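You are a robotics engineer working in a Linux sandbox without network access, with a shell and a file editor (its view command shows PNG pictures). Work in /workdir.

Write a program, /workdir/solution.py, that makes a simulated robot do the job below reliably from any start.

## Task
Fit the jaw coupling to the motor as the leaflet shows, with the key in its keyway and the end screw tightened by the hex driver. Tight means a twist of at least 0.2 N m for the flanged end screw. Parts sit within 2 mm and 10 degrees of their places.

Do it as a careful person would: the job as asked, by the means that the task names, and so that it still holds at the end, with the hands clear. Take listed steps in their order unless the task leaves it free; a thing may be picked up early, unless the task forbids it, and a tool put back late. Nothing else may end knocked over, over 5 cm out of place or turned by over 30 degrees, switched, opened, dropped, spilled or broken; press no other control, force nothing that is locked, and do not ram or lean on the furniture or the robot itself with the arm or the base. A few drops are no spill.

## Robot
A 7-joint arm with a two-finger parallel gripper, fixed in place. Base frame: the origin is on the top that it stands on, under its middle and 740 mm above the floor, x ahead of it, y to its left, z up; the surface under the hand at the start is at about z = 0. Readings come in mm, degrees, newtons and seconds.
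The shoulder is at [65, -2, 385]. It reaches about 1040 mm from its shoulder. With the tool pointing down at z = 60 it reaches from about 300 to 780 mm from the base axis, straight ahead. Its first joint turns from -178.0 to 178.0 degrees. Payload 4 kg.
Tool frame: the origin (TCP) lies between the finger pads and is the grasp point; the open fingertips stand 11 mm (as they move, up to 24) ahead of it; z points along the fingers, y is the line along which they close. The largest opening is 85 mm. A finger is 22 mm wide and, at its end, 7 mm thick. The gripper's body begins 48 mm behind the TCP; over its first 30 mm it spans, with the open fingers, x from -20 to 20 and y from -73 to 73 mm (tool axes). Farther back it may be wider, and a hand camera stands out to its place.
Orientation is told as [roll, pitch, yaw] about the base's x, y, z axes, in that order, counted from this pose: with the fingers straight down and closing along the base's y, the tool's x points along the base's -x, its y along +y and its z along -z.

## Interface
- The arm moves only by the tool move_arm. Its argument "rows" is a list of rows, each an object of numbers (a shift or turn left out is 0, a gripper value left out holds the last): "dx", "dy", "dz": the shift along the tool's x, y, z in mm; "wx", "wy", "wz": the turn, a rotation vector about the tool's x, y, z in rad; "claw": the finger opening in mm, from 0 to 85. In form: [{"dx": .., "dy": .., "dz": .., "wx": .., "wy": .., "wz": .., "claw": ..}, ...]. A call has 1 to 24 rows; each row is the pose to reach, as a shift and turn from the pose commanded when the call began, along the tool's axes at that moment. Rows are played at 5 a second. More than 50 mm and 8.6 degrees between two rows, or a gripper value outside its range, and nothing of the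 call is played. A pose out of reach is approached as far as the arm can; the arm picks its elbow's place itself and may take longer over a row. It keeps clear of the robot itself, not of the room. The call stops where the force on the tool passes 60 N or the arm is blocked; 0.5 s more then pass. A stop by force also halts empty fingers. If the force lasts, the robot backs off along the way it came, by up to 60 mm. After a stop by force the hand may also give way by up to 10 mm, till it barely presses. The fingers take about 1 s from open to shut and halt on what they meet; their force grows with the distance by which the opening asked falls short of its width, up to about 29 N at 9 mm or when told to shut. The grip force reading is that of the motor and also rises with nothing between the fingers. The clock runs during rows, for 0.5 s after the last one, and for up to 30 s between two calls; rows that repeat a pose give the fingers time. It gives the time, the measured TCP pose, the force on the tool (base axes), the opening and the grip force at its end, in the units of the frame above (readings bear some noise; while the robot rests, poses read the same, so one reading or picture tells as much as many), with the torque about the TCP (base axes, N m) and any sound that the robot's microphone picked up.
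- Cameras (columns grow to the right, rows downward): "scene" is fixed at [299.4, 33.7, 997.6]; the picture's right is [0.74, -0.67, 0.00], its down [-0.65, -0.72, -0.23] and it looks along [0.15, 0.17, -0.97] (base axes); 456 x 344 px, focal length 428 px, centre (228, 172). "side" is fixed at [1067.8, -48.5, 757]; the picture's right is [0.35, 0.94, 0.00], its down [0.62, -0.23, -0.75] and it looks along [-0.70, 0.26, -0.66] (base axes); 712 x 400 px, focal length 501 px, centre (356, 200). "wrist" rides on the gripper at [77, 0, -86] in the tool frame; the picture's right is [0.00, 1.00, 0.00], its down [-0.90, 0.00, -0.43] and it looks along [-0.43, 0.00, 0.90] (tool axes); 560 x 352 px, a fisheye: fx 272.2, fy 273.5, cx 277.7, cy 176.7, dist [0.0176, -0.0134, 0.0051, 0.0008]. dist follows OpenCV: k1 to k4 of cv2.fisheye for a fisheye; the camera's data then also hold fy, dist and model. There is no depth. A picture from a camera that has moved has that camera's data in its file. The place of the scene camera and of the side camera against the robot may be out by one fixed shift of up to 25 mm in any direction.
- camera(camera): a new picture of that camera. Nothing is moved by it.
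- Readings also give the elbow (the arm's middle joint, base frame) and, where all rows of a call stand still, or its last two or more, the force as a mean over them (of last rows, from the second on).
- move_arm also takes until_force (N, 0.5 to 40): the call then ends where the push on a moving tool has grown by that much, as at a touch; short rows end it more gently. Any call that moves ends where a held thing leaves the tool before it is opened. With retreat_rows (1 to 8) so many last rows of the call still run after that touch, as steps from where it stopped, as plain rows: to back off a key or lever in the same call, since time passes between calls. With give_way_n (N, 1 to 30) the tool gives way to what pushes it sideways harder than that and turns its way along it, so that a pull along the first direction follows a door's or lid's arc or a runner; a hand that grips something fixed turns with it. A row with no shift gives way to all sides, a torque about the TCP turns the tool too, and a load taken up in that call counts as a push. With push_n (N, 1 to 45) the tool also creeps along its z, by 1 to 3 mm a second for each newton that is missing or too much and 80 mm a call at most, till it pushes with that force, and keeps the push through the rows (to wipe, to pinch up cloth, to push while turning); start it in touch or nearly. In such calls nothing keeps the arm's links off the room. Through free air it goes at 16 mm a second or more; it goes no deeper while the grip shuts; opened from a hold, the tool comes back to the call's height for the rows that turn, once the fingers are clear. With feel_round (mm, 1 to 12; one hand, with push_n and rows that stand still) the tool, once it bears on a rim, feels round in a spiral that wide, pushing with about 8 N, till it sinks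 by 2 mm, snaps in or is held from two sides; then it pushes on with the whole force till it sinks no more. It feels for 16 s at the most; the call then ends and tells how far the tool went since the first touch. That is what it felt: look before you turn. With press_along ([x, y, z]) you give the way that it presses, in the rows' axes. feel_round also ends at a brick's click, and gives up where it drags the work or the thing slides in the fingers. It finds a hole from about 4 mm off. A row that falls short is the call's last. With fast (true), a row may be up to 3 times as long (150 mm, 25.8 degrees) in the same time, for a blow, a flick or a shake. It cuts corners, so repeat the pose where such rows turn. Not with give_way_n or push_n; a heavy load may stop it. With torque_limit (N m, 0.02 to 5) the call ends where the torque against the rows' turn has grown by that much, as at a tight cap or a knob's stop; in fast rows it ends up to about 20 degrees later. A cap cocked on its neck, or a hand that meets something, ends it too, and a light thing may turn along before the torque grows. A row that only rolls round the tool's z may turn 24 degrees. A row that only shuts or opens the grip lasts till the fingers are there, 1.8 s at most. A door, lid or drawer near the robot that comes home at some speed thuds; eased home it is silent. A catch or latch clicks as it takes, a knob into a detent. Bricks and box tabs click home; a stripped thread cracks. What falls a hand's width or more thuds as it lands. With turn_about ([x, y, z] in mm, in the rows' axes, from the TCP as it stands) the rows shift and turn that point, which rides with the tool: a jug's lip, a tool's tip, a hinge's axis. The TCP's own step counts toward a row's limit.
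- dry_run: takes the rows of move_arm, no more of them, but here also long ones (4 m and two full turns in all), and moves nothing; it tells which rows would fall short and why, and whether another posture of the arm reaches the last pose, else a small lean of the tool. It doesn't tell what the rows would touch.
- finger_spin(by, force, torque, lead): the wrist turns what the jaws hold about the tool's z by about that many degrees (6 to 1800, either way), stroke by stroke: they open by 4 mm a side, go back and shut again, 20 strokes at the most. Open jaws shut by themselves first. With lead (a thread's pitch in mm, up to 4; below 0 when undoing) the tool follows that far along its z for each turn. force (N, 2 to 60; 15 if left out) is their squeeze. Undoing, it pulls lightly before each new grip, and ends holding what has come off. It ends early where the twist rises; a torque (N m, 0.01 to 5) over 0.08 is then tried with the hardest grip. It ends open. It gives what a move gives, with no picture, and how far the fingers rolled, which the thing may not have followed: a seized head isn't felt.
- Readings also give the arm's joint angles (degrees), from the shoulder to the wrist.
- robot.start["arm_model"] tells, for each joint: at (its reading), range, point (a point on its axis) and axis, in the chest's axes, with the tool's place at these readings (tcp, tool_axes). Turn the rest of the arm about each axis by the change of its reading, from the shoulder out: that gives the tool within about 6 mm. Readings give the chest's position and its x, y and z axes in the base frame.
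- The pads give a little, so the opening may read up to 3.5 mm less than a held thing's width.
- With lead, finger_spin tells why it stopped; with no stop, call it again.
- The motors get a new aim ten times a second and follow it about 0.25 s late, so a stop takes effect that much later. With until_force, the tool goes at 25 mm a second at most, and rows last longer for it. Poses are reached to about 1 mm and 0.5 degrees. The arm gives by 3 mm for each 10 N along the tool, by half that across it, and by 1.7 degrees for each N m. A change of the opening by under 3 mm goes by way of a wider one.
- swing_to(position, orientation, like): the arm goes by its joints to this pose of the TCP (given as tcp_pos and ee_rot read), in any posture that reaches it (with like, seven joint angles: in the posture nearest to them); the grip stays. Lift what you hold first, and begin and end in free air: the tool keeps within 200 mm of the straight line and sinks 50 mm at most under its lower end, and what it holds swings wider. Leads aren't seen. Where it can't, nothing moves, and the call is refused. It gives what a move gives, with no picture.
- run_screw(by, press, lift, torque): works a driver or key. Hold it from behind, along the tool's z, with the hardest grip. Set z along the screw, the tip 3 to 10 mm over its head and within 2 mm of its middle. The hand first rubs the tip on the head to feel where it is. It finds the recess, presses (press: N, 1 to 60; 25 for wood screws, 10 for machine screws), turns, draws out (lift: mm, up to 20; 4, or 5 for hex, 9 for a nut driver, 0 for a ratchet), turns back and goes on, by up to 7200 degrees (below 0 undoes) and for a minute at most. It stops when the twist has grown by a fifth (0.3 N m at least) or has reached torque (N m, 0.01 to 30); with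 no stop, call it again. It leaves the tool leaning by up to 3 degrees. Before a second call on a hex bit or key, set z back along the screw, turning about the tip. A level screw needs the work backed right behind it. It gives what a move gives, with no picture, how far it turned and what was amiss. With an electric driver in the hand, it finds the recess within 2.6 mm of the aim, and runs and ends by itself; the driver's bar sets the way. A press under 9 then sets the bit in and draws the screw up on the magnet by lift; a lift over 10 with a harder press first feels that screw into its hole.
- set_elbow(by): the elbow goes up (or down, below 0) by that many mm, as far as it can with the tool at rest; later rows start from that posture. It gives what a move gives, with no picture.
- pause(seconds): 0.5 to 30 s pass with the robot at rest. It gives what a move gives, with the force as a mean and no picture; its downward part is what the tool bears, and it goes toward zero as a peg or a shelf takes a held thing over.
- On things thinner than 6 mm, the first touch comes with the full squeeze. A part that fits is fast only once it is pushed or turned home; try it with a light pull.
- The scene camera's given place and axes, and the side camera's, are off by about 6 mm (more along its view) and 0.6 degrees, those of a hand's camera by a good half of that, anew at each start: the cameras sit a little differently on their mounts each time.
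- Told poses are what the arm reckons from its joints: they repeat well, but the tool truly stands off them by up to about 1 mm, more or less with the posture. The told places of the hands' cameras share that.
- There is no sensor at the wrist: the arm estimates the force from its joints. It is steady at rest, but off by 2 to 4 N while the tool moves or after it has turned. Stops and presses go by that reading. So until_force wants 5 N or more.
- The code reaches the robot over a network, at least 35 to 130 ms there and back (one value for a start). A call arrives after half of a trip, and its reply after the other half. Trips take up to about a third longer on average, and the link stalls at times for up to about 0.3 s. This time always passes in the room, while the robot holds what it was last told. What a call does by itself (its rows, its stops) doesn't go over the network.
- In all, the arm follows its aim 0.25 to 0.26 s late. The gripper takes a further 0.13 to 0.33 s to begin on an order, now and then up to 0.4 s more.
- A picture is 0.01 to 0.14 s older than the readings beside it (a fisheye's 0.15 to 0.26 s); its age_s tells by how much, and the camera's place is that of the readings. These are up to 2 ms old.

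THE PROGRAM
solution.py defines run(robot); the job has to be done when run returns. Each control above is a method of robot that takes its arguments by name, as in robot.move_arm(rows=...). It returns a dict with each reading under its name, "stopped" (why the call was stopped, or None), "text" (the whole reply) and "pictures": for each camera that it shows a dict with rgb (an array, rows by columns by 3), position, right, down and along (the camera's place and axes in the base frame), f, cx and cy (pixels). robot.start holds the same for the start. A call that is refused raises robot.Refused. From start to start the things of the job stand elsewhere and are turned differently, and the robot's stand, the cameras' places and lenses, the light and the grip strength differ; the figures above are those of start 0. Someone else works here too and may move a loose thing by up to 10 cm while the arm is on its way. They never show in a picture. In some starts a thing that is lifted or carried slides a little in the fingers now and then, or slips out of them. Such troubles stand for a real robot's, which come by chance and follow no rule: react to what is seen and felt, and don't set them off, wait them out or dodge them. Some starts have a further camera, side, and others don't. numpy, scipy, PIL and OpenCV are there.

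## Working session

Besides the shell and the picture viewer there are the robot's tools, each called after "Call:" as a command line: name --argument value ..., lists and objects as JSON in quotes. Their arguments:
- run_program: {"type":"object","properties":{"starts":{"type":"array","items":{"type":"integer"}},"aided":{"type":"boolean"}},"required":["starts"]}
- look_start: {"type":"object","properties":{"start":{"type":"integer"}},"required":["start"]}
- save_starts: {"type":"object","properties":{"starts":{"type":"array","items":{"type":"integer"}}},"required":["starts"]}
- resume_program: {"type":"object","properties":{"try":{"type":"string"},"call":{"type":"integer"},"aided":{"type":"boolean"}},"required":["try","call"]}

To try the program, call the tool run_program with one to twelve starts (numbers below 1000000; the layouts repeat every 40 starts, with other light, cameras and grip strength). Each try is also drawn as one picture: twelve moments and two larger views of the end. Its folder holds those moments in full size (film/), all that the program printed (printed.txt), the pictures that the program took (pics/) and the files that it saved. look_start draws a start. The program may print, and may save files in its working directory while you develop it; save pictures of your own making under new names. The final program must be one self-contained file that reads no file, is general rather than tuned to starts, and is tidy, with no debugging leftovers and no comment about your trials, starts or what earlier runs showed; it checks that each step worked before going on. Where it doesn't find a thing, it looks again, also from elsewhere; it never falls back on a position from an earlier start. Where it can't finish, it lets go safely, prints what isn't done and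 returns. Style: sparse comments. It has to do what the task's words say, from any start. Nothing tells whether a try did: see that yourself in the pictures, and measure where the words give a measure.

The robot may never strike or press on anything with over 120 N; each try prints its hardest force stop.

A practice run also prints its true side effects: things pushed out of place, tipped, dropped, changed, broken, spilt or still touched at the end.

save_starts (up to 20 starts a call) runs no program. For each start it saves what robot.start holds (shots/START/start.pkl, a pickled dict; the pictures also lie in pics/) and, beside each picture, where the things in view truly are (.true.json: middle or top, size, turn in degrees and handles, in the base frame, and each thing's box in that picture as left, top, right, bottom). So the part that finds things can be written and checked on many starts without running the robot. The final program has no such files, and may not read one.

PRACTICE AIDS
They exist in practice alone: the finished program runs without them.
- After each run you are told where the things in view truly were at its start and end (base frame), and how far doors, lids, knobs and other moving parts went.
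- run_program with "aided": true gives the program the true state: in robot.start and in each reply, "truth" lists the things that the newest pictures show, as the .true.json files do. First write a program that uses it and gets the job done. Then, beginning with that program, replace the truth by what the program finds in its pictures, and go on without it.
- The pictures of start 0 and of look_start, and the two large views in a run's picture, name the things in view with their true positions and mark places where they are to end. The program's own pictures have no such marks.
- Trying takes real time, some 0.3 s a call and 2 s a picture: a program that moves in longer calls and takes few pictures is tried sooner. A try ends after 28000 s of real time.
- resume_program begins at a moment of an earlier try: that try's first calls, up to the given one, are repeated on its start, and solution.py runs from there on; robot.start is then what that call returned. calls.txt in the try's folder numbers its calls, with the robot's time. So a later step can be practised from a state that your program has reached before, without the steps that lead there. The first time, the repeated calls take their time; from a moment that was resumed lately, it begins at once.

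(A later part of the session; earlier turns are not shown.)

```bash
cd /workdir; cat > dev/mont.py <<'E'
import sys, cv2, numpy as np
def mont(files,out,cols,w=None,labels=None):
    ims=[cv2.imread(f) if isinstance(f,str) else f for f in files]
    if w: ims=[cv2.resize(i,(w,int(i.shape[0]*w/i.shape[1])),interpolation=cv2.INTER_AREA if w<i.shape[1] else cv2.INTER_CUBIC) for i in ims]
    H=max(i.shape[0] for i in ims);W=max(i.shape[1] for i in ims)
    rows=(len(ims)+cols-1)//cols
    M=np.zeros((rows*H,cols*W,3),np.uint8)
    for k,i in enumerate(ims):
        r,c=divmod(k,cols);M[r*H:r*H+i.shape[0],c*W:c*W+i.shape[1]]=i
        if labels: cv2.putText(M,str(labels[k]),(c*W+4,r*H+16),0,0.55,(0,255,255),2)
    cv2.imwrite(out,M)
E
cd dev; python3 -c "
from mont import *
mont([f'../shots/{s}/pics/000_scene.png' for s in range(12)],'/tmp/m1.png',4,labels=range(12))
mont([f'../shots/{s}/pics/000_wrist.png' for s in range(12)],'/tmp/m2.png',3,labels=range(12))
"
```

```text
(no output)
```

View /tmp/m1.png

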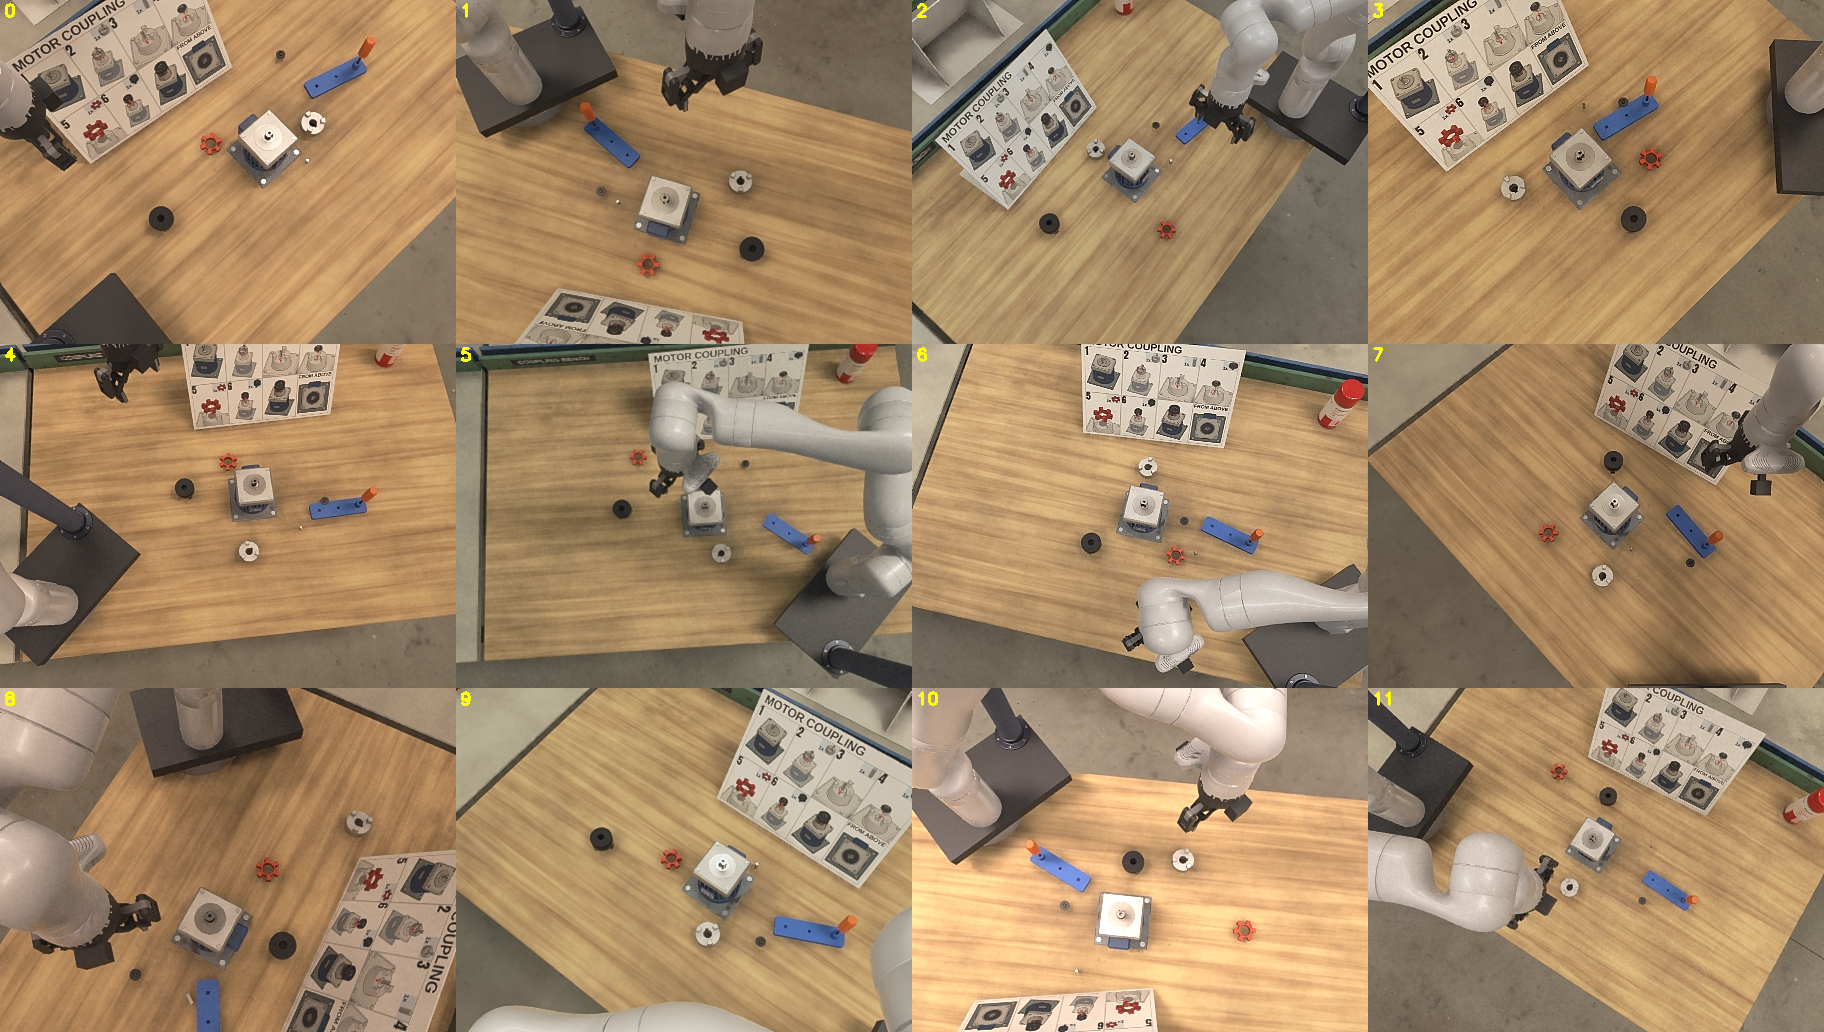

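View /tmp/m2.png

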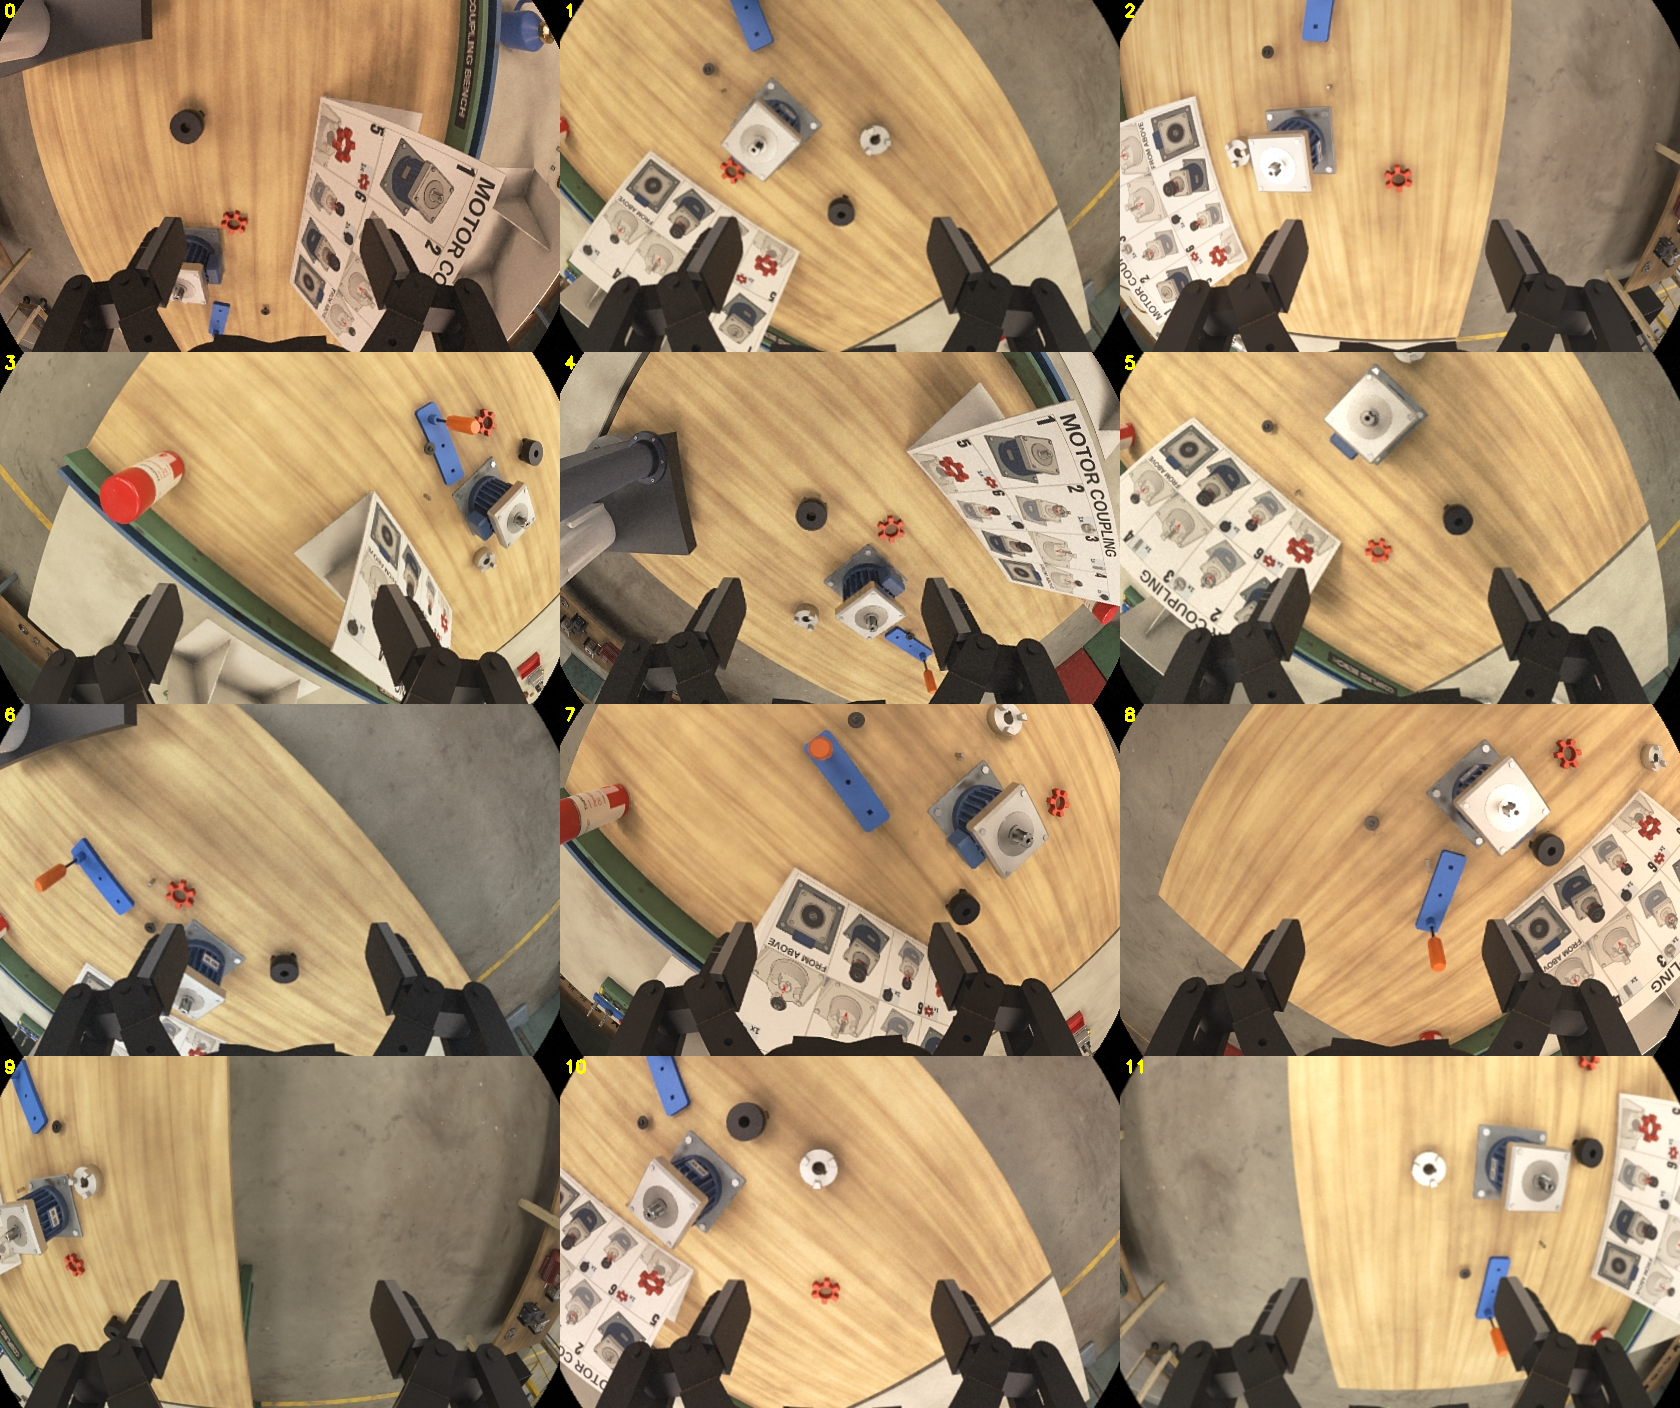

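```bash
cd /workdir; cat > solution.py <<'E'
import numpy as np, cv2, pickle
from scipy.spatial.transform import Rotation as Rot
R0=np.diag([-1.,1,-1])
def pose(r): return np.array(r['tcp_pos'],float), Rot.from_euler('xyz',r['ee_rot'],degrees=True).as_matrix()@R0
def Rz(a): return Rot.from_euler('z',a,degrees=True).as_matrix()
CAM=np.array([77,0,-86.]); AL=np.array([-0.431,0,0.902])
class Arm:
    def __init__(s,robot):
        s.r=robot; s.last=robot.start; s.p,s.R=pose(robot.start); s.n=0
    def go(s,p,R,claw=None,step=45,**kw):
        p=np.array(p,float)
        d=s.R.T@(p-s.p); w=Rot.from_matrix(s.R.T@R).as_rotvec()
        n=int(max(1,np.ceil(np.linalg.norm(d)/step),np.ceil(np.degrees(np.linalg.norm(w))/8)))
        if n>24:
            s.go((p+s.p)/2,s.R@Rot.from_rotvec(w/2).as_matrix(),claw,step,**kw); return s.go(p,R,claw,step,**kw)
        rows=[]
        for i in range(1,n+1):
            t=i/n; row=dict(zip(('dx','dy','dz','wx','wy','wz'),map(float,np.r_[d*t,w*t])))
            if claw is not None: row['claw']=claw
            rows.append(row)
        s.last=s.r.move_arm(rows=rows,**kw)
        s.p,s.R=p,R
        q,Q=pose(s.last)
        print('go',p.round(1),'err',(q-p).round(1),np.degrees(Rot.from_matrix(Q@R.T).as_rotvec()).round(2),s.last['stopped'],list(s.last['pictures']),s.last['t'])
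        if s.last['stopped']: s.p,s.R=q,Q
        return s.last
    def shot(s,name):
        s.r.pause(seconds=0.5)
        r=s.r.camera(camera='wrist'); pic=r['pictures']['wrist']
        cv2.imwrite(f'x_{name}.png',pic['rgb'][...,::-1]); pickle.dump((pic,pose(s.last)),open(f'x_{name}.pkl','wb'))
        return r
    def look(s,target,dist,yaw,tilt):
        R=Rz(yaw)@Rot.from_euler('y',-tilt,degrees=True).as_matrix()@R0
        p=np.array(target,float)-R@(CAM+AL*dist)
        return s.go(p,R)
def run(robot):
    print(robot.start.get('truth'))
    a=Arm(robot)
    r=a.go(a.p+[100,-50,0],Rz(40)@R0); print(r['text']); print(r.keys())
    a.look([440,540,133],300,85,20); r=a.shot('leaf'); print(r['text']); print(r.keys())
    for i,(x,z) in enumerate([(-150,175),(-50,175),(50,175),(150,175),(150,70),(50,70),(-50,70),(-150,70)]):
        c=np.array([440,540,0])+Rz(-5)@np.array([x,-96+z*0.72,z])
        a.look(c,175,85,15); a.shot(f'leaf{i}')
    a.go([400,300,350],Rz(0)@R0)
    a.go([540,200,330],Rz(0)@R0); a.shot('top')
E
```

```text
(no output)
```

Call:
run_program --starts '[0]' --aided true

```text
start 0: the program ran to its end; ended at 36 s after 32 calls; force stops 0; side effects: none; picture: runs/004_start0/film.png
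truly, at the start (base frame, mm): motor hub middle [679.0, 181.0, 20.0], turned -7.0 degrees; shaft key middle [606.0, 124.0, 12.0], turned -127.0 degrees; coupling spider middle [467.0, 309.0, 8.0], turned -19.0 degrees; pump hub middle [265.0, 246.0, 20.0], turned -143.0 degrees; flanged end screw middle [749.0, 365.0, 11.0], turned -80.0 degrees; leaflet middle [440.0, 540.0, 133.0], turned -5.0 degrees
truly, at the end (base frame, mm): motor hub middle [679.0, 181.0, 20.0], turned -7.0 degrees; shaft key middle [606.0, 124.0, 12.0], turned -127.0 degrees; coupling spider middle [467.0, 309.0, 8.0], turned -19.0 degrees; pump hub middle [265.0, 246.0, 20.0], turned -143.0 degrees; flanged end screw middle [749.0, 365.0, 11.0], turned -80.0 degrees; leaflet middle [440.0, 540.0, 133.0], turned -5.0 degrees
[{'name': 'motor hub', 'centre': [679.0, 181.0, 20.0], 'size': [55.0, 55.0, 39.0], 'yaw': -7.0, 'tilt': 0, 'foot_top_z': [0.0, 39.0]}, {'name': 'shaft key', 'centre': [606.0, 124.0, 12.0], 'size': [6.0, 6.0, 24.0], 'yaw': -127.0, 'tilt': 0, 'foot_top_z': [0.0, 24.0]}, {'name': 'coupling spider', 'centre': [467.0, 309.0, 8.0], 'size': [53.0, 51.0, 15.0], 'yaw': -19.0, 'tilt': 0, 'foot_top_z': [0.0, 15.0]}, {'name': 'pump hub', 'centre': [265.0, 246.0, 20.0], 'size': [55.0, 55.0, 39.0], 'yaw': -143.0, 'tilt': 0, 'foot_top_z': [0.0, 39.0]}, {'name': 'flanged end screw', 'centre': [749.0, 365.0, 11.0], 'size': [24.0, 24.0, 22.0], 'yaw': -80.0, 'tilt': 0, 'foot_top_z': [0.0, 23.0]}, {'name': 'leaflet', 'centre': [440.0, 540.0, 133.0], 'size': [420.0, 193.0, 265.0], 'yaw': -5.0, 'tilt': 0, 'foot_top_z': [0.0, 265.0]}]
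go [329.9 341.4 357.3] err [ 0.5 -0.7  0.2] [-0.08 -0.06  0.2 ] None [] 1.6
t: 1.6
tcp_pos: [330.4, 340.7, 357.5]
ee_rot: [-0.1, 0.0, 40.2]
ft_force: [1.9, 0.1, 1.1]
ft_torque: [-0.08, 0.52, -0.13]
width: 85.2
grip_force: 0.1
joint angles: [43.2, 20.3, -11.6, 91.2, 4.4, 68.9, 164.6]
elbow: [168.9, 95.1, 780.0]
joints allow a turn about the tool's z of: [360.0, -10.0]
chest position: [-0.2, -0.1, 384.7]
chest axes: [[1.0, 0.0, 0.0], [0.0, 1.0, 0.0], [0.0, 0.0, 1.0]]
dict_keys(['stopped', 'text', 't', 'tcp_pos', 'ee_rot', 'ft_force', 'ft_torque', 'width', 'grip_force', 'joint angles', 'elbow', "joints allow a turn about the tool's z of", 'chest position', 'chest axes', 'truth', 'pictures'])
go [430.2 428.1 288.6] err [0.1 0.4 0.3] [0.  0.  0.1] None [] 3.9
taken
dict_keys(['stopped', 'text', 'taken', 'truth', 'pictures'])
go [291.7 565.9 244.8] err [ 1.  -0.6 -0.4] [-0.11 -0.09 -0.03] None [] 7.7
go [391.3 557.2 244.8] err [-0.4  0.9 -0. ] [-0.11 -0.09 -0.03] None [] 11.0
go [490.9 548.5 244.8] err [-43.9   3.5  -0. ] [ 0.01  0.1  -0.17] None [] 14.1
go [590.6 539.8 244.8] err [-142.8   12.     0.3] [ 0.01  0.1  -0.17] None [] 16.2
go [584.  464.5 139.8] err [-142.9   11.6    0.2] [ 0.2  -0.02 -0.1 ] None [] 18.8
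go [484.3 473.2 139.8] err [-143.    12.2   -0.2] [ 0.01  0.1  -0.17] None [] 22.0
go [384.7 481.9 139.8] err [-142.7   13.8   -0.4] [-0.01 -0.1  -0.13] None [] 24.6
go [285.1 490.6 139.8] err [-142.3   13.7    0.3] [-0.01 -0.1  -0.13] None [] 27.1
go [400. 300. 350.] err [-143.9   13.2   -1.2] [ 0.1  0.2 -0.4] None [] 32.0
go [540. 200. 330.] err [-144.7   13.3    0.2] [ 0.1  0.2 -0.3] None [] 34.2
```

```bash
cd /workdir; ls -R runs/004_start0 | head -80; cat runs/004_start0/calls.txt | cut -c1-300 | head -40
```

```text
runs/004_start0:
calls.txt
film
film.png
pics
printed.txt
solution.py
x_leaf.pkl
x_leaf.png
x_leaf0.pkl
x_leaf0.png
x_leaf1.pkl
x_leaf1.png
x_leaf2.pkl
x_leaf2.png
x_leaf3.pkl
x_leaf3.png
x_leaf4.pkl
x_leaf4.png
x_leaf5.pkl
x_leaf5.png
x_leaf6.pkl
x_leaf6.png
x_leaf7.pkl
x_leaf7.png
x_top.pkl
x_top.png

runs/004_start0/film:
00_0s.png
01_5s.png
02_5s.png
03_11s.png
04_16s.png
05_16s.png
06_22s.png
07_22s.png
08_27s.png
09_34s.png
10_34s.png
11_36s.png

runs/004_start0/pics:
000_scene.json
000_scene.png
000_side.json
000_side.png
000_wrist.json
000_wrist.png
005_wrist.json
005_wrist.png
008_wrist.json
008_wrist.png
012_wrist.json
012_wrist.png
015_wrist.json
015_wrist.png
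019_wrist.json
019_wrist.png
022_wrist.json
022_wrist.png
026_wrist.json
026_wrist.png
029_wrist.json
029_wrist.png
033_wrist.json
033_wrist.png
038_wrist.json
038_wrist.png
1 1.6 s move_arm
2 3.9 s move_arm
3 5.1 s pause
4 5.2 s camera
5 7.7 s move_arm
6 8.9 s pause
7 9.0 s camera
8 11.0 s move_arm
9 12.2 s pause
10 12.3 s camera
11 14.1 s move_arm
12 15.2 s pause
13 15.4 s camera
14 16.2 s move_arm
15 17.4 s pause
16 17.5 s camera
17 18.8 s move_arm
18 19.9 s pause
19 20.0 s camera
20 22.0 s move_arm
21 23.1 s pause
22 23.3 s camera
23 24.6 s move_arm
24 25.7 s pause
25 25.8 s camera
26 27.1 s move_arm
27 28.2 s pause
28 28.4 s camera
29 32.0 s move_arm
30 34.2 s move_arm
31 35.4 s pause
32 35.5 s camera
```

View /workdir/runs/004_start0/film.png

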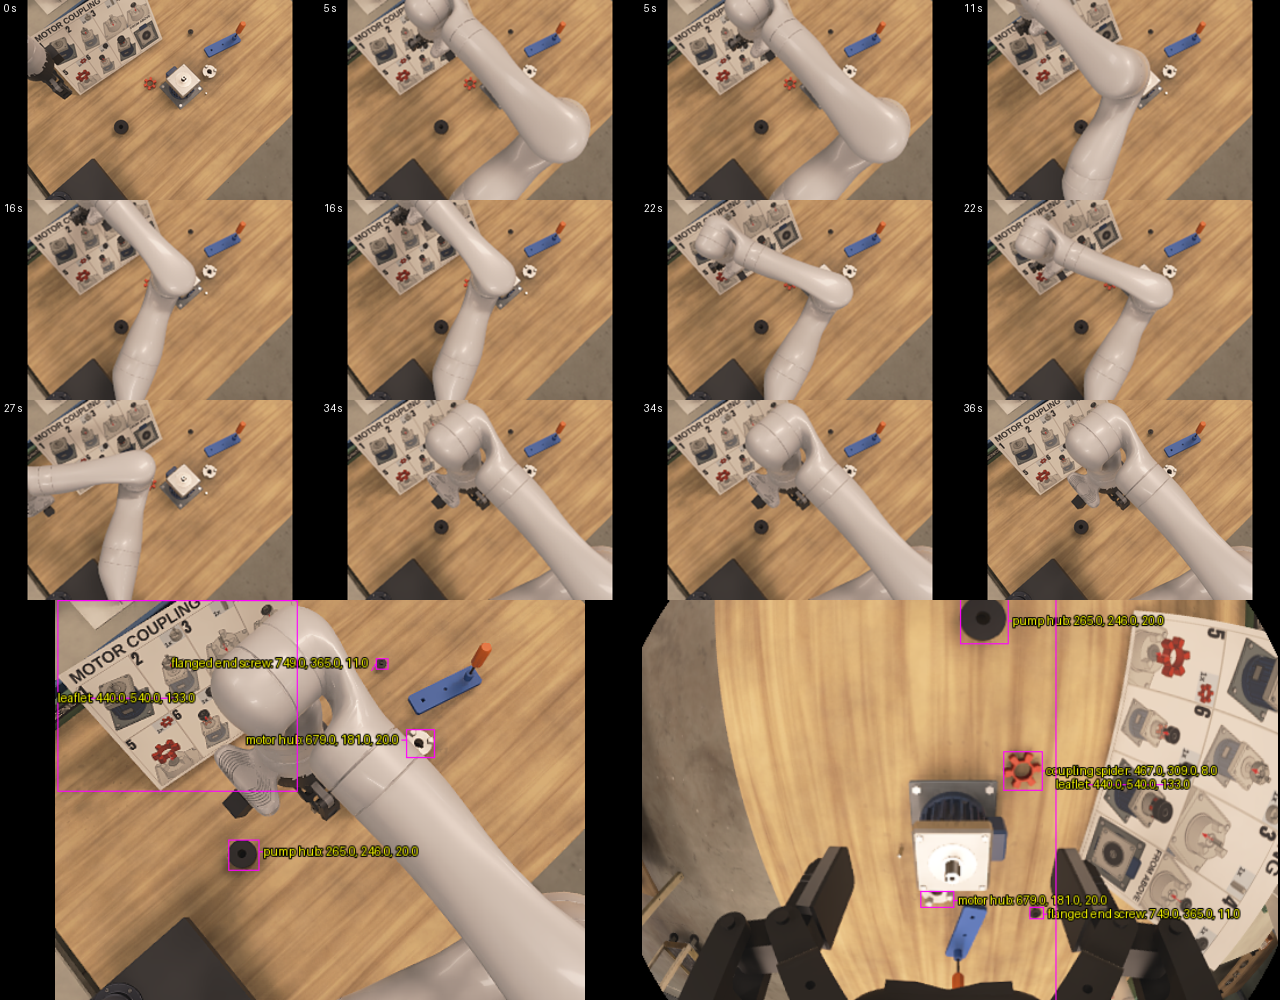

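```bash
cd /workdir/dev; python3 -c "
from mont import *
mont([cv2.rotate(cv2.imread(f'../runs/004_start0/x_leaf{s}.png'),cv2.ROTATE_180) for s in ['',0,1,2,4,5]],'/tmp/m1.png',2,w=1000,labels=range(12))
"
```

```text
(no output)
```

View /tmp/m1.png

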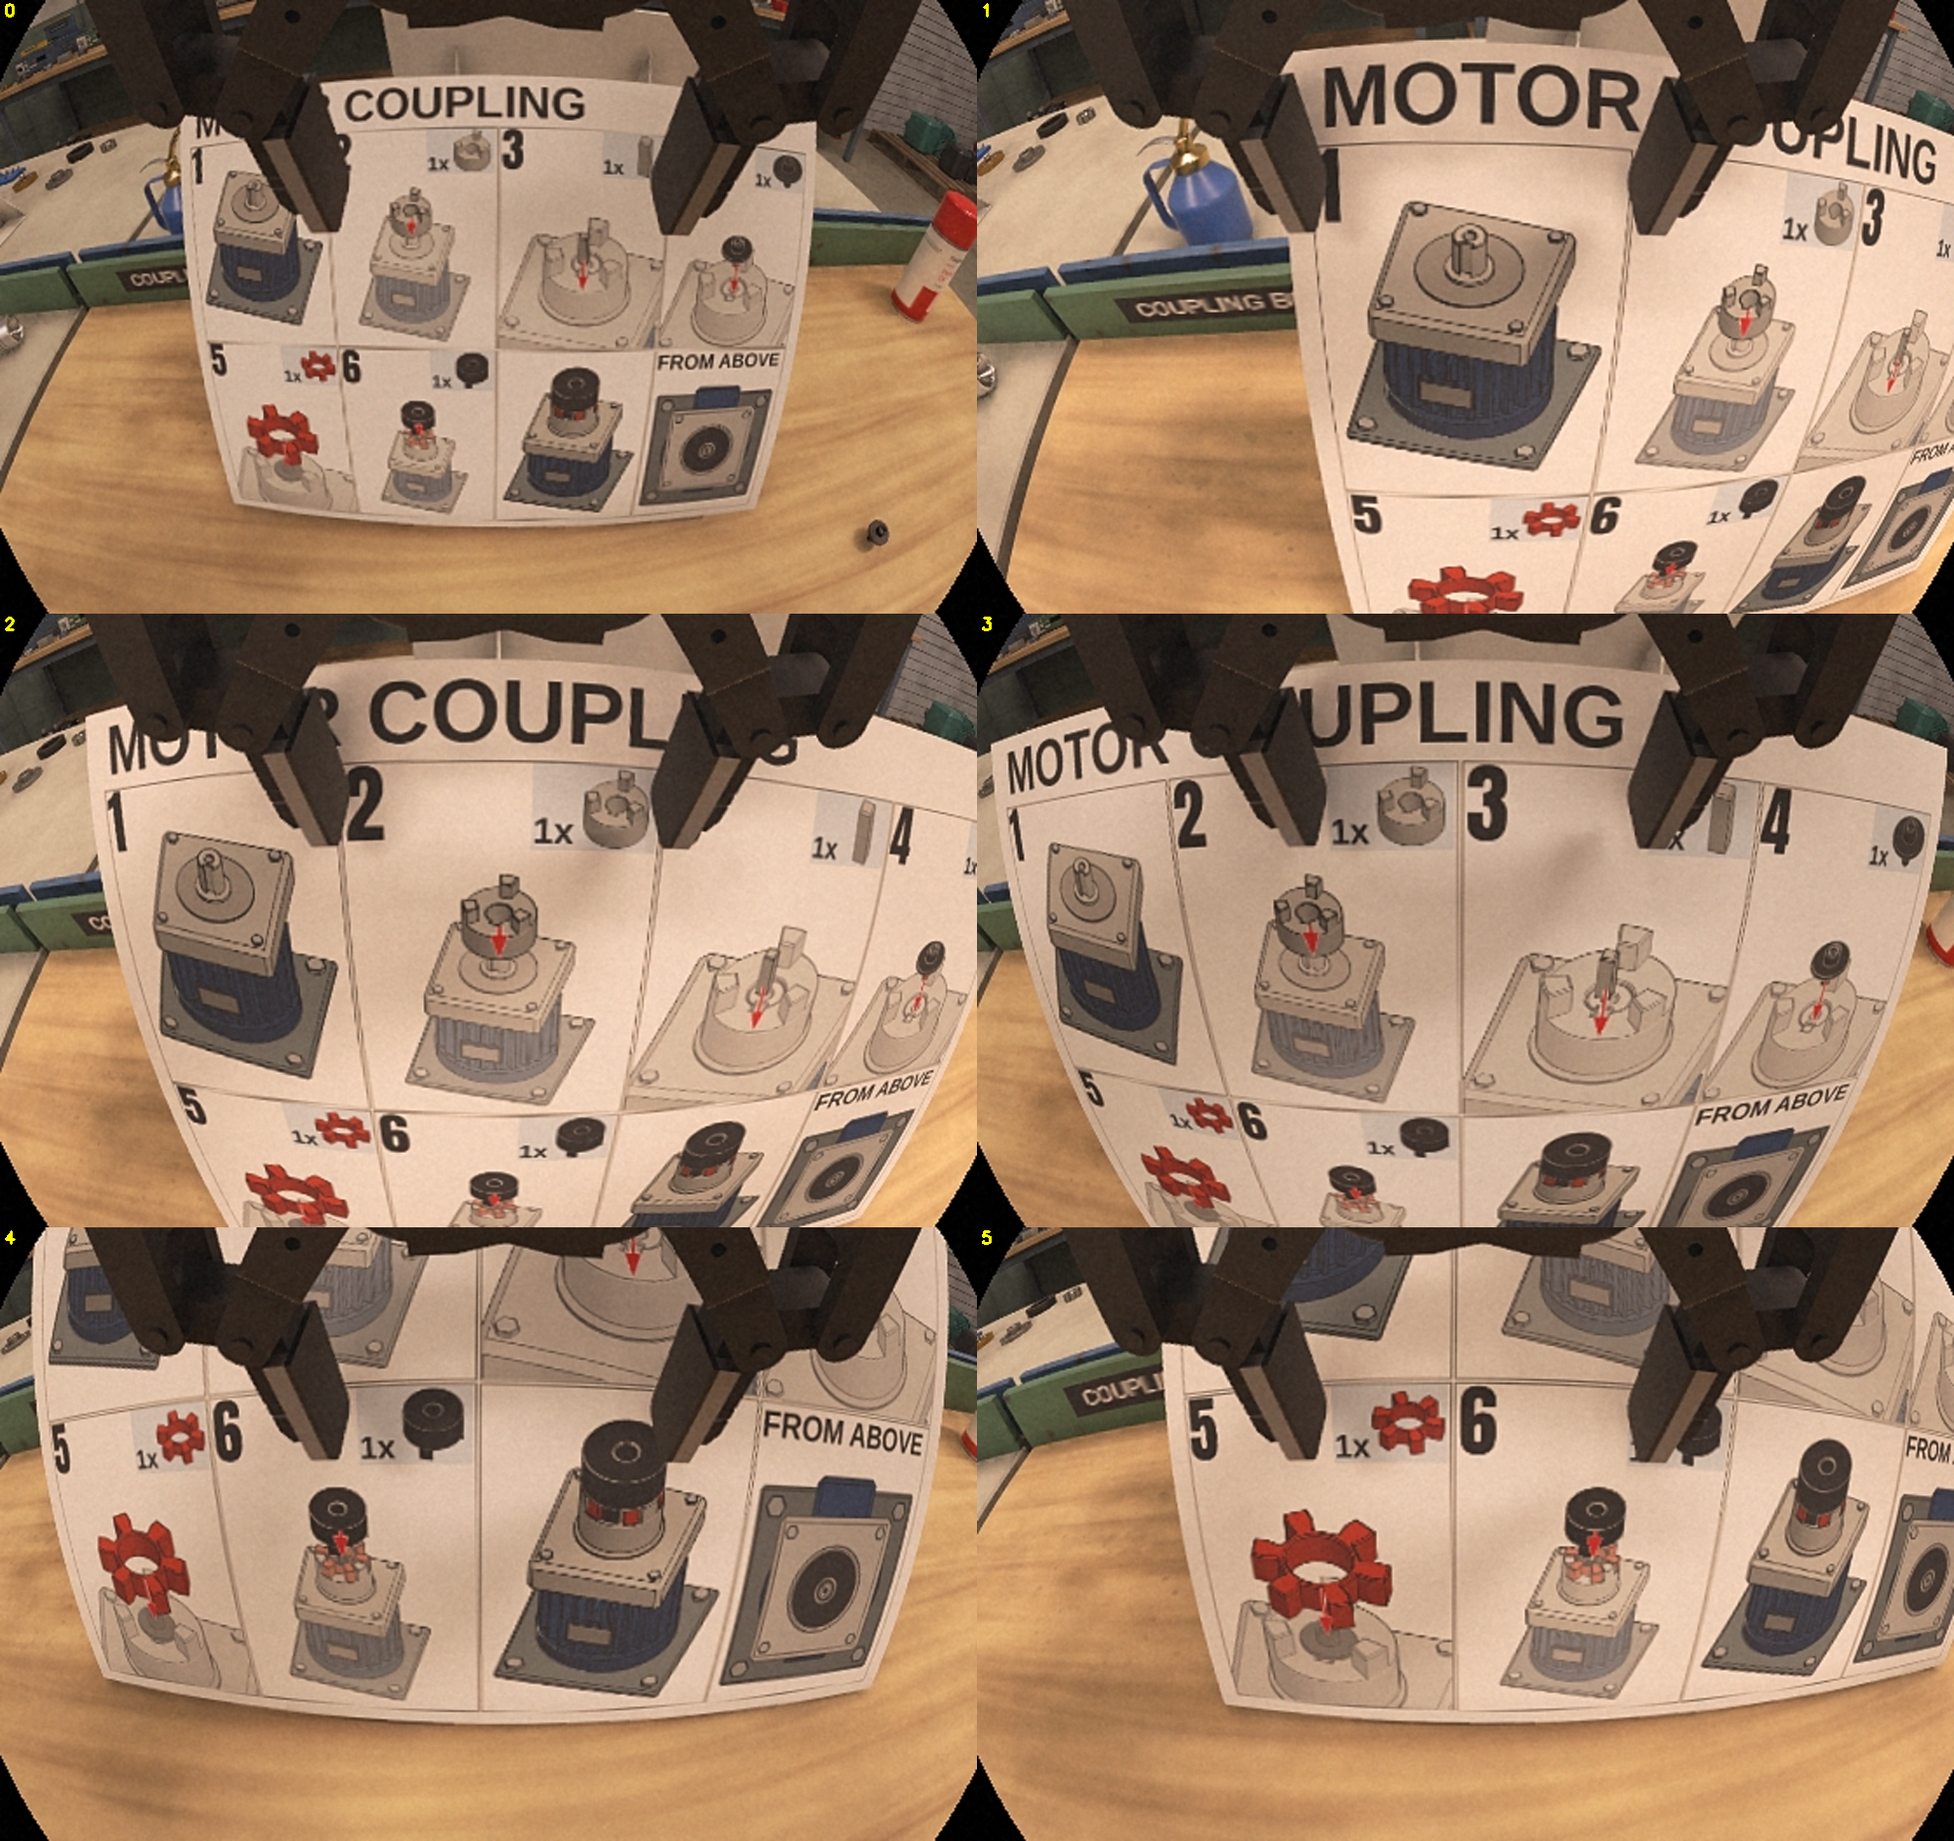

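```bash
cd /workdir; cat > dev/kin.py <<'E'
import numpy as np, pickle
from scipy.spatial.transform import Rotation as Rot
for s in range(0,40,1):
    d=pickle.load(open(f'shots/{s}/start.pkl','rb'))
    print(s,d['joint angles'],d['chest position'],d['ee_rot'],d['arm_model']['point'][0],d['arm_model']['range'][6])
d=pickle.load(open(f'shots/0/start.pkl','rb'))
m=d['arm_model']
def fk(q):
    R=np.eye(3);t=np.zeros(3);pts=[];axs=[]
    for i in range(7):
        a=np.array(m['axis'][i]);a/=np.linalg.norm(a);p=np.array(m['point'][i])
        pts.append(R@p+t);axs.append(R@a)
        Q=Rot.from_rotvec(a*np.radians(q[i]-m['at'][i])).as_matrix()
        t=t+R@(p-Q@p);R=R@Q
    return R@m['tcp']+t,R@np.array(m['tool_axes']).T,pts,axs
p,R,pts,axs=fk(np.zeros(7))
np.set_printoptions(precision=2,suppress=True)
print(p,R);
for a,b in zip(pts,axs): print(a,b)
E
python3 dev/kin.py
cat > solution.py <<'E'
import numpy as np, cv2, pickle
from scipy.spatial.transform import Rotation as Rot
R0=np.diag([-1.,1,-1])
def pose(r): return np.array(r['tcp_pos'],float), Rot.from_euler('xyz',r['ee_rot'],degrees=True).as_matrix()@R0
def Rz(a): return Rot.from_euler('z',a,degrees=True).as_matrix()
CAM=np.array([77,0,-86.]); AL=np.array([-0.431,0,0.902])
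class Arm:
    def __init__(s,robot):
        s.r=robot; s.last=robot.start; s.p,s.R=pose(robot.start); s.n=0
    def go(s,p,R,claw=None,step=45,**kw):
        p=np.array(p,float)
        d=s.R.T@(p-s.p); w=Rot.from_matrix(s.R.T@R).as_rotvec()
        n=int(max(1,np.ceil(np.linalg.norm(d)/step),np.ceil(np.degrees(np.linalg.norm(w))/8)))
        if n>24:
            s.go((p+s.p)/2,s.R@Rot.from_rotvec(w/2).as_matrix(),claw,step,**kw); return s.go(p,R,claw,step,**kw)
        rows=[]
        for i in range(1,n+1):
            t=i/n; row=dict(zip(('dx','dy','dz','wx','wy','wz'),map(float,np.r_[d*t,w*t])))
            if claw is not None: row['claw']=claw
            rows.append(row)
        s.last=s.r.move_arm(rows=rows,**kw)
        s.p,s.R=p,R
        q,Q=pose(s.last)
        print('go',p.round(1),'err',(q-p).round(1),np.degrees(Rot.from_matrix(Q@R.T).as_rotvec()).round(2),s.last['stopped'],s.last['joint angles'],s.last['t'])
        if s.last['stopped'] or np.linalg.norm(q-p)>3: s.p,s.R=q,Q; print(s.last['text'])
        return s.last
    def shot(s,name):
        s.last=s.r.pause(seconds=0.5)
        r=s.r.camera(camera='wrist'); pic=r['pictures']['wrist']
        cv2.imwrite(f'x_{name}.png',pic['rgb'][...,::-1]); pickle.dump((pic,pose(s.last)),open(f'x_{name}.pkl','wb'))
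        return r
    def look(s,target,dist,yaw,tilt):
        R=Rz(yaw)@Rot.from_euler('y',-tilt,degrees=True).as_matrix()@R0
        p=np.array(target,float)-R@(CAM+AL*dist)
        return s.go(p,R)
    def over(s,target,h,yaw,off=0):
        R=Rz(yaw)@R0
        return s.go(np.array(target,float)+[0,0,h]+R@[-off,0,0],R)
def run(robot):
    a=Arm(robot)
    M=[551,185,150]
    a.over(M,120,0,60); a.shot('m0')
    for i,y in enumerate([0,-60,-120,-180,-240,-300]):
        a.over(M,35,y,60); a.shot(f'ma{i}')
        a.over(M,35,y,0); a.shot(f'mb{i}')
    a.over(M,120,-200,0)
    for name,T,yaws in [('hub',[679,181,39],[-180,-90]),('key',[606,124,24],[-80]),('spi',[467,309,15],[-90,-180]),('pump',[265,246,39],[-150,-60])]:
        for i,y in enumerate(yaws):
            a.over([T[0],T[1],0],260,y,50)
            a.over(T,60 if name in('hub','key') else 25,y,60 if name!='key' else 0); a.shot(f'{name}{i}a')
            if name in('spi','pump'): a.over(T,25,y,-10); a.shot(f'{name}{i}b')
            a.over([T[0],T[1],0],260,y,50)
    a.go([600,250,300],Rz(-20)@R0)
    a.go([700,330,80],Rz(10)@R0); a.shot('screw0')
    a.go([700,330,200],Rz(10)@R0)
    a.go([730,250,200],Rz(0)@R0); a.shot('drv0')
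E
```

```text
0 [62.3, 18.9, -5.5, 92.9, 1.9, 68.3, 111.7] [-0.2, -0.1, 384.7] [0.0, 0.0, 0.0] [60.0, 0.0, -128.3] [-175.0, 175.0]
1 [32.2, 20.9, -9.6, 79.8, 3.5, 79.5, 138.2] [-0.1, -0.0, 384.9] [0.0, -0.1, 0.0] [60.0, 0.0, -128.3] [-175.0, 175.0]
2 [39.5, 17.0, 67.9, 100.6, -16.5, 73.6, -147.8] [-0.0, 0.1, 384.9] [0.2, 0.0, -0.1] [60.0, 0.0, -128.3] [-175.0, 175.0]
3 [-14.8, 27.5, 29.7, 77.6, -13.5, 78.4, -135.6] [0.1, -0.1, 384.7] [0.0, 0.0, 0.0] [60.0, 0.0, -128.3] [-175.0, 175.0]
4 [99.2, 25.0, -1.1, 78.0, 0.5, 76.9, 79.7] [-0.1, 0.1, 384.7] [0.0, 0.0, 0.0] [60.0, 0.0, -128.3] [-175.0, 175.0]
5 [-9.0, 31.2, -44.1, 74.2, 21.3, 82.8, 146.5] [0.3, -0.2, 384.8] [0.0, 0.0, 0.0] [60.0, 0.0, -128.3] [-175.0, 175.0]
6 [59.1, 22.9, -6.0, 95.0, 2.6, 62.2, 114.2] [-0.2, -0.1, 384.8] [0.0, 0.0, 0.0] [60.0, 0.0, -128.3] [-175.0, 175.0]
7 [-33.4, 43.3, -64.7, 85.1, 39.6, 76.7, 145.7] [0.1, 0.1, 384.8] [0.0, 0.0, 0.0] [60.0, 0.0, -128.3] [-175.0, 175.0]
8 [-11.7, 28.6, 27.6, 82.8, -13.5, 71.9, -139.4] [-0.0, -0.0, 384.7] [0.0, 0.0, 0.0] [60.0, 0.0, -128.3] [-175.0, 175.0]
9 [11.5, 31.4, -29.7, 82.6, 15.9, 70.2, 137.0] [-0.0, -0.0, 384.7] [0.0, 0.0, 0.0] [60.0, 0.0, -128.3] [-175.0, 175.0]
10 [35.9, 31.3, -9.0, 79.8, 5.0, 69.2, 134.6] [-0.0, -0.1, 384.8] [0.0, 0.0, 0.0] [60.0, 0.0, -128.3] [-175.0, 175.0]
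11 [-28.1, 34.7, -52.2, 79.3, 27.3, 79.1, 155.8] [-0.0, 0.1, 384.7] [0.0, 0.1, 0.0] [60.0, 0.0, -128.3] [-175.0, 175.0]
12 [15.7, 18.6, -24.7, 106.1, 9.1, 57.3, 135.7] [0.1, -0.0, 384.9] [0.0, 0.0, -0.1] [60.0, 0.0, -128.3] [-175.0, 175.0]
13 [2.2, 34.8, 43.0, 79.8, -23.8, 74.6, -138.1] [0.1, 0.1, 384.7] [0.0, 0.0, 0.0] [60.0, 0.0, -128.3] [-175.0, 175.0]
14 [-1.7, 32.2, -39.6, 80.8, 20.6, 74.3, 141.0] [0.2, 0.1, 384.9] [0.0, 0.0, 0.1] [60.0, 0.0, -128.3] [-175.0, 175.0]
15 [46.2, 25.0, -6.8, 83.5, 3.1, 71.7, 126.7] [-0.0, -0.1, 384.8] [0.0, 0.0, 0.1] [60.0, 0.0, -128.3] [-175.0, 175.0]
16 [31.0, 38.9, -11.0, 70.5, 7.2, 71.2, 138.1] [-0.0, -0.0, 384.9] [0.0, 0.0, 0.0] [60.0, 0.0, -128.3] [-175.0, 175.0]
17 [38.3, 29.8, -8.7, 83.4, 4.7, 67.2, 132.4] [0.1, 0.0, 384.8] [0.0, 0.0, 0.0] [60.0, 0.0, -128.3] [-175.0, 175.0]
18 [9.3, 14.4, 33.0, 92.3, -8.1, 75.6, -155.1] [-0.1, -0.0, 384.7] [0.0, -0.1, 0.0] [60.0, 0.0, -128.3] [-175.0, 175.0]
19 [-22.1, 41.3, -56.7, 83.7, 35.1, 73.9, 142.3] [0.0, 0.1, 384.8] [-0.1, 0.0, 0.0] [60.0, 0.0, -128.3] [-175.0, 175.0]
20 [-28.7, 23.9, -57.6, 93.6, 20.8, 74.0, 147.4] [-0.1, -0.0, 384.8] [0.1, 0.0, 0.0] [60.0, 0.0, -128.3] [-175.0, 175.0]
21 [-4.0, 18.9, -38.5, 93.4, 12.2, 72.0, 143.2] [-0.0, 0.0, 384.7] [0.1, 0.0, -0.1] [60.0, 0.0, -128.3] [-175.0, 175.0]
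22 [-38.7, 22.1, 23.1, 79.5, -8.7, 80.1, -118.2] [-0.1, -0.1, 384.8] [0.0, 0.0, 0.0] [60.0, 0.0, -128.3] [-175.0, 175.0]
23 [121.5, -45.5, 80.0, 92.9, 44.9, 95.0, 139.4] [0.2, 0.0, 384.7] [0.0, -0.1, 0.0] [60.0, 0.0, -128.3] [-175.0, 175.0]
24 [42.1, 17.6, -4.3, 95.5, 1.4, 66.9, 133.2] [-0.1, 0.1, 384.8] [0.1, 0.0, 0.0] [60.0, 0.0, -128.3] [-175.0, 175.0]
25 [-0.3, 15.8, 36.8, 93.2, -9.8, 74.2, -141.2] [0.1, -0.1, 384.7] [0.0, 0.0, 0.0] [60.0, 0.0, -128.3] [-175.0, 175.0]
26 [-25.0, 31.3, -64.7, 81.4, 28.2, 84.7, 141.1] [-0.1, -0.0, 384.8] [0.0, -0.1, -0.1] [60.0, 0.0, -128.3] [-175.0, 175.0]
27 [26.9, 24.4, 51.7, 83.4, -19.2, 81.3, -154.9] [-0.1, 0.1, 384.8] [0.0, 0.0, 0.0] [60.0, 0.0, -128.3] [-175.0, 175.0]
28 [21.2, 25.8, 44.9, 93.7, -19.3, 68.6, -152.0] [-0.1, -0.1, 384.9] [0.0, 0.0, 0.0] [60.0, 0.0, -128.3] [-175.0, 175.0]
29 [-0.1, 33.3, -39.3, 80.4, 21.2, 73.8, 139.5] [-0.1, 0.0, 384.8] [0.1, 0.0, 0.0] [60.0, 0.0, -128.3] [-175.0, 175.0]
30 [36.5, 30.0, -10.9, 82.2, 5.8, 68.4, 132.0] [-0.2, 0.1, 384.8] [0.1, 0.0, 0.0] [60.0, 0.0, -128.3] [-175.0, 175.0]
31 [10.5, 25.2, -7.4, 76.5, 3.2, 78.4, 162.1] [-0.0, 0.1, 385.0] [0.0, -0.1, 0.0] [60.0, 0.0, -128.3] [-175.0, 175.0]
32 [24.0, 19.0, 56.1, 95.2, -16.2, 74.6, -145.0] [-0.0, -0.1, 384.9] [0.0, 0.0, -0.1] [60.0, 0.0, -128.3] [-175.0, 175.0]
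33 [-15.9, 31.7, -55.4, 76.2, 25.7, 85.0, 142.5] [0.1, -0.2, 384.8] [0.0, 0.0, 0.0] [60.0, 0.0, -128.3] [-175.0, 175.0]
34 [-10.0, 21.5, 28.4, 87.8, -10.5, 73.3, -140.3] [-0.3, -0.2, 384.8] [0.0, -0.1, -0.1] [60.0, 0.0, -128.3] [-175.0, 175.0]
35 [-22.0, 38.1, -54.4, 84.2, 31.5, 73.8, 144.5] [0.1, -0.2, 384.7] [0.0, 0.0, -0.1] [60.0, 0.0, -128.3] [-175.0, 175.0]
36 [55.2, 19.9, -4.8, 95.7, 1.8, 64.4, 119.4] [0.2, 0.0, 384.8] [0.1, 0.0, -0.1] [60.0, 0.0, -128.3] [-175.0, 175.0]
37 [-19.7, 29.7, -48.8, 88.3, 22.9, 72.4, 147.7] [-0.1, -0.0, 384.6] [0.1, 0.0, 0.0] [60.0, 0.0, -128.3] [-175.0, 175.0]
38 [46.3, 22.1, -3.7, 81.3, 1.4, 76.6, 130.1] [0.0, 0.0, 384.8] [0.0, 0.0, 0.1] [60.0, 0.0, -128.3] [-175.0, 175.0]
39 [17.4, 24.6, -24.6, 81.0, 10.3, 76.5, 137.6] [-0.1, 0.1, 384.6] [0.0, 0.0, 0.0] [60.0, 0.0, -128.3] [-175.0, 175.0]
[  60.09    1.44 1044.63] [[-1.  0.  0.]
 [-0. -1.  0.]
 [ 0.  0.  1.]]
[  60.     0.  -128.3] [0. 0. 1.]
[60.01 -5.41  0.  ] [-0.  1.  0.]
[ 59.97 -11.8  210.44] [-0.  0. -1.]
[ 60.02  -5.34 420.81] [-0.  1. -0.]
[ 60.06   1.05 629.26] [-0. -0. -1.]
[ 60.06   1.18 735.13] [-0.  1. -0.]
[ 60.02   1.37 902.63] [-0. -0. -1.]
```

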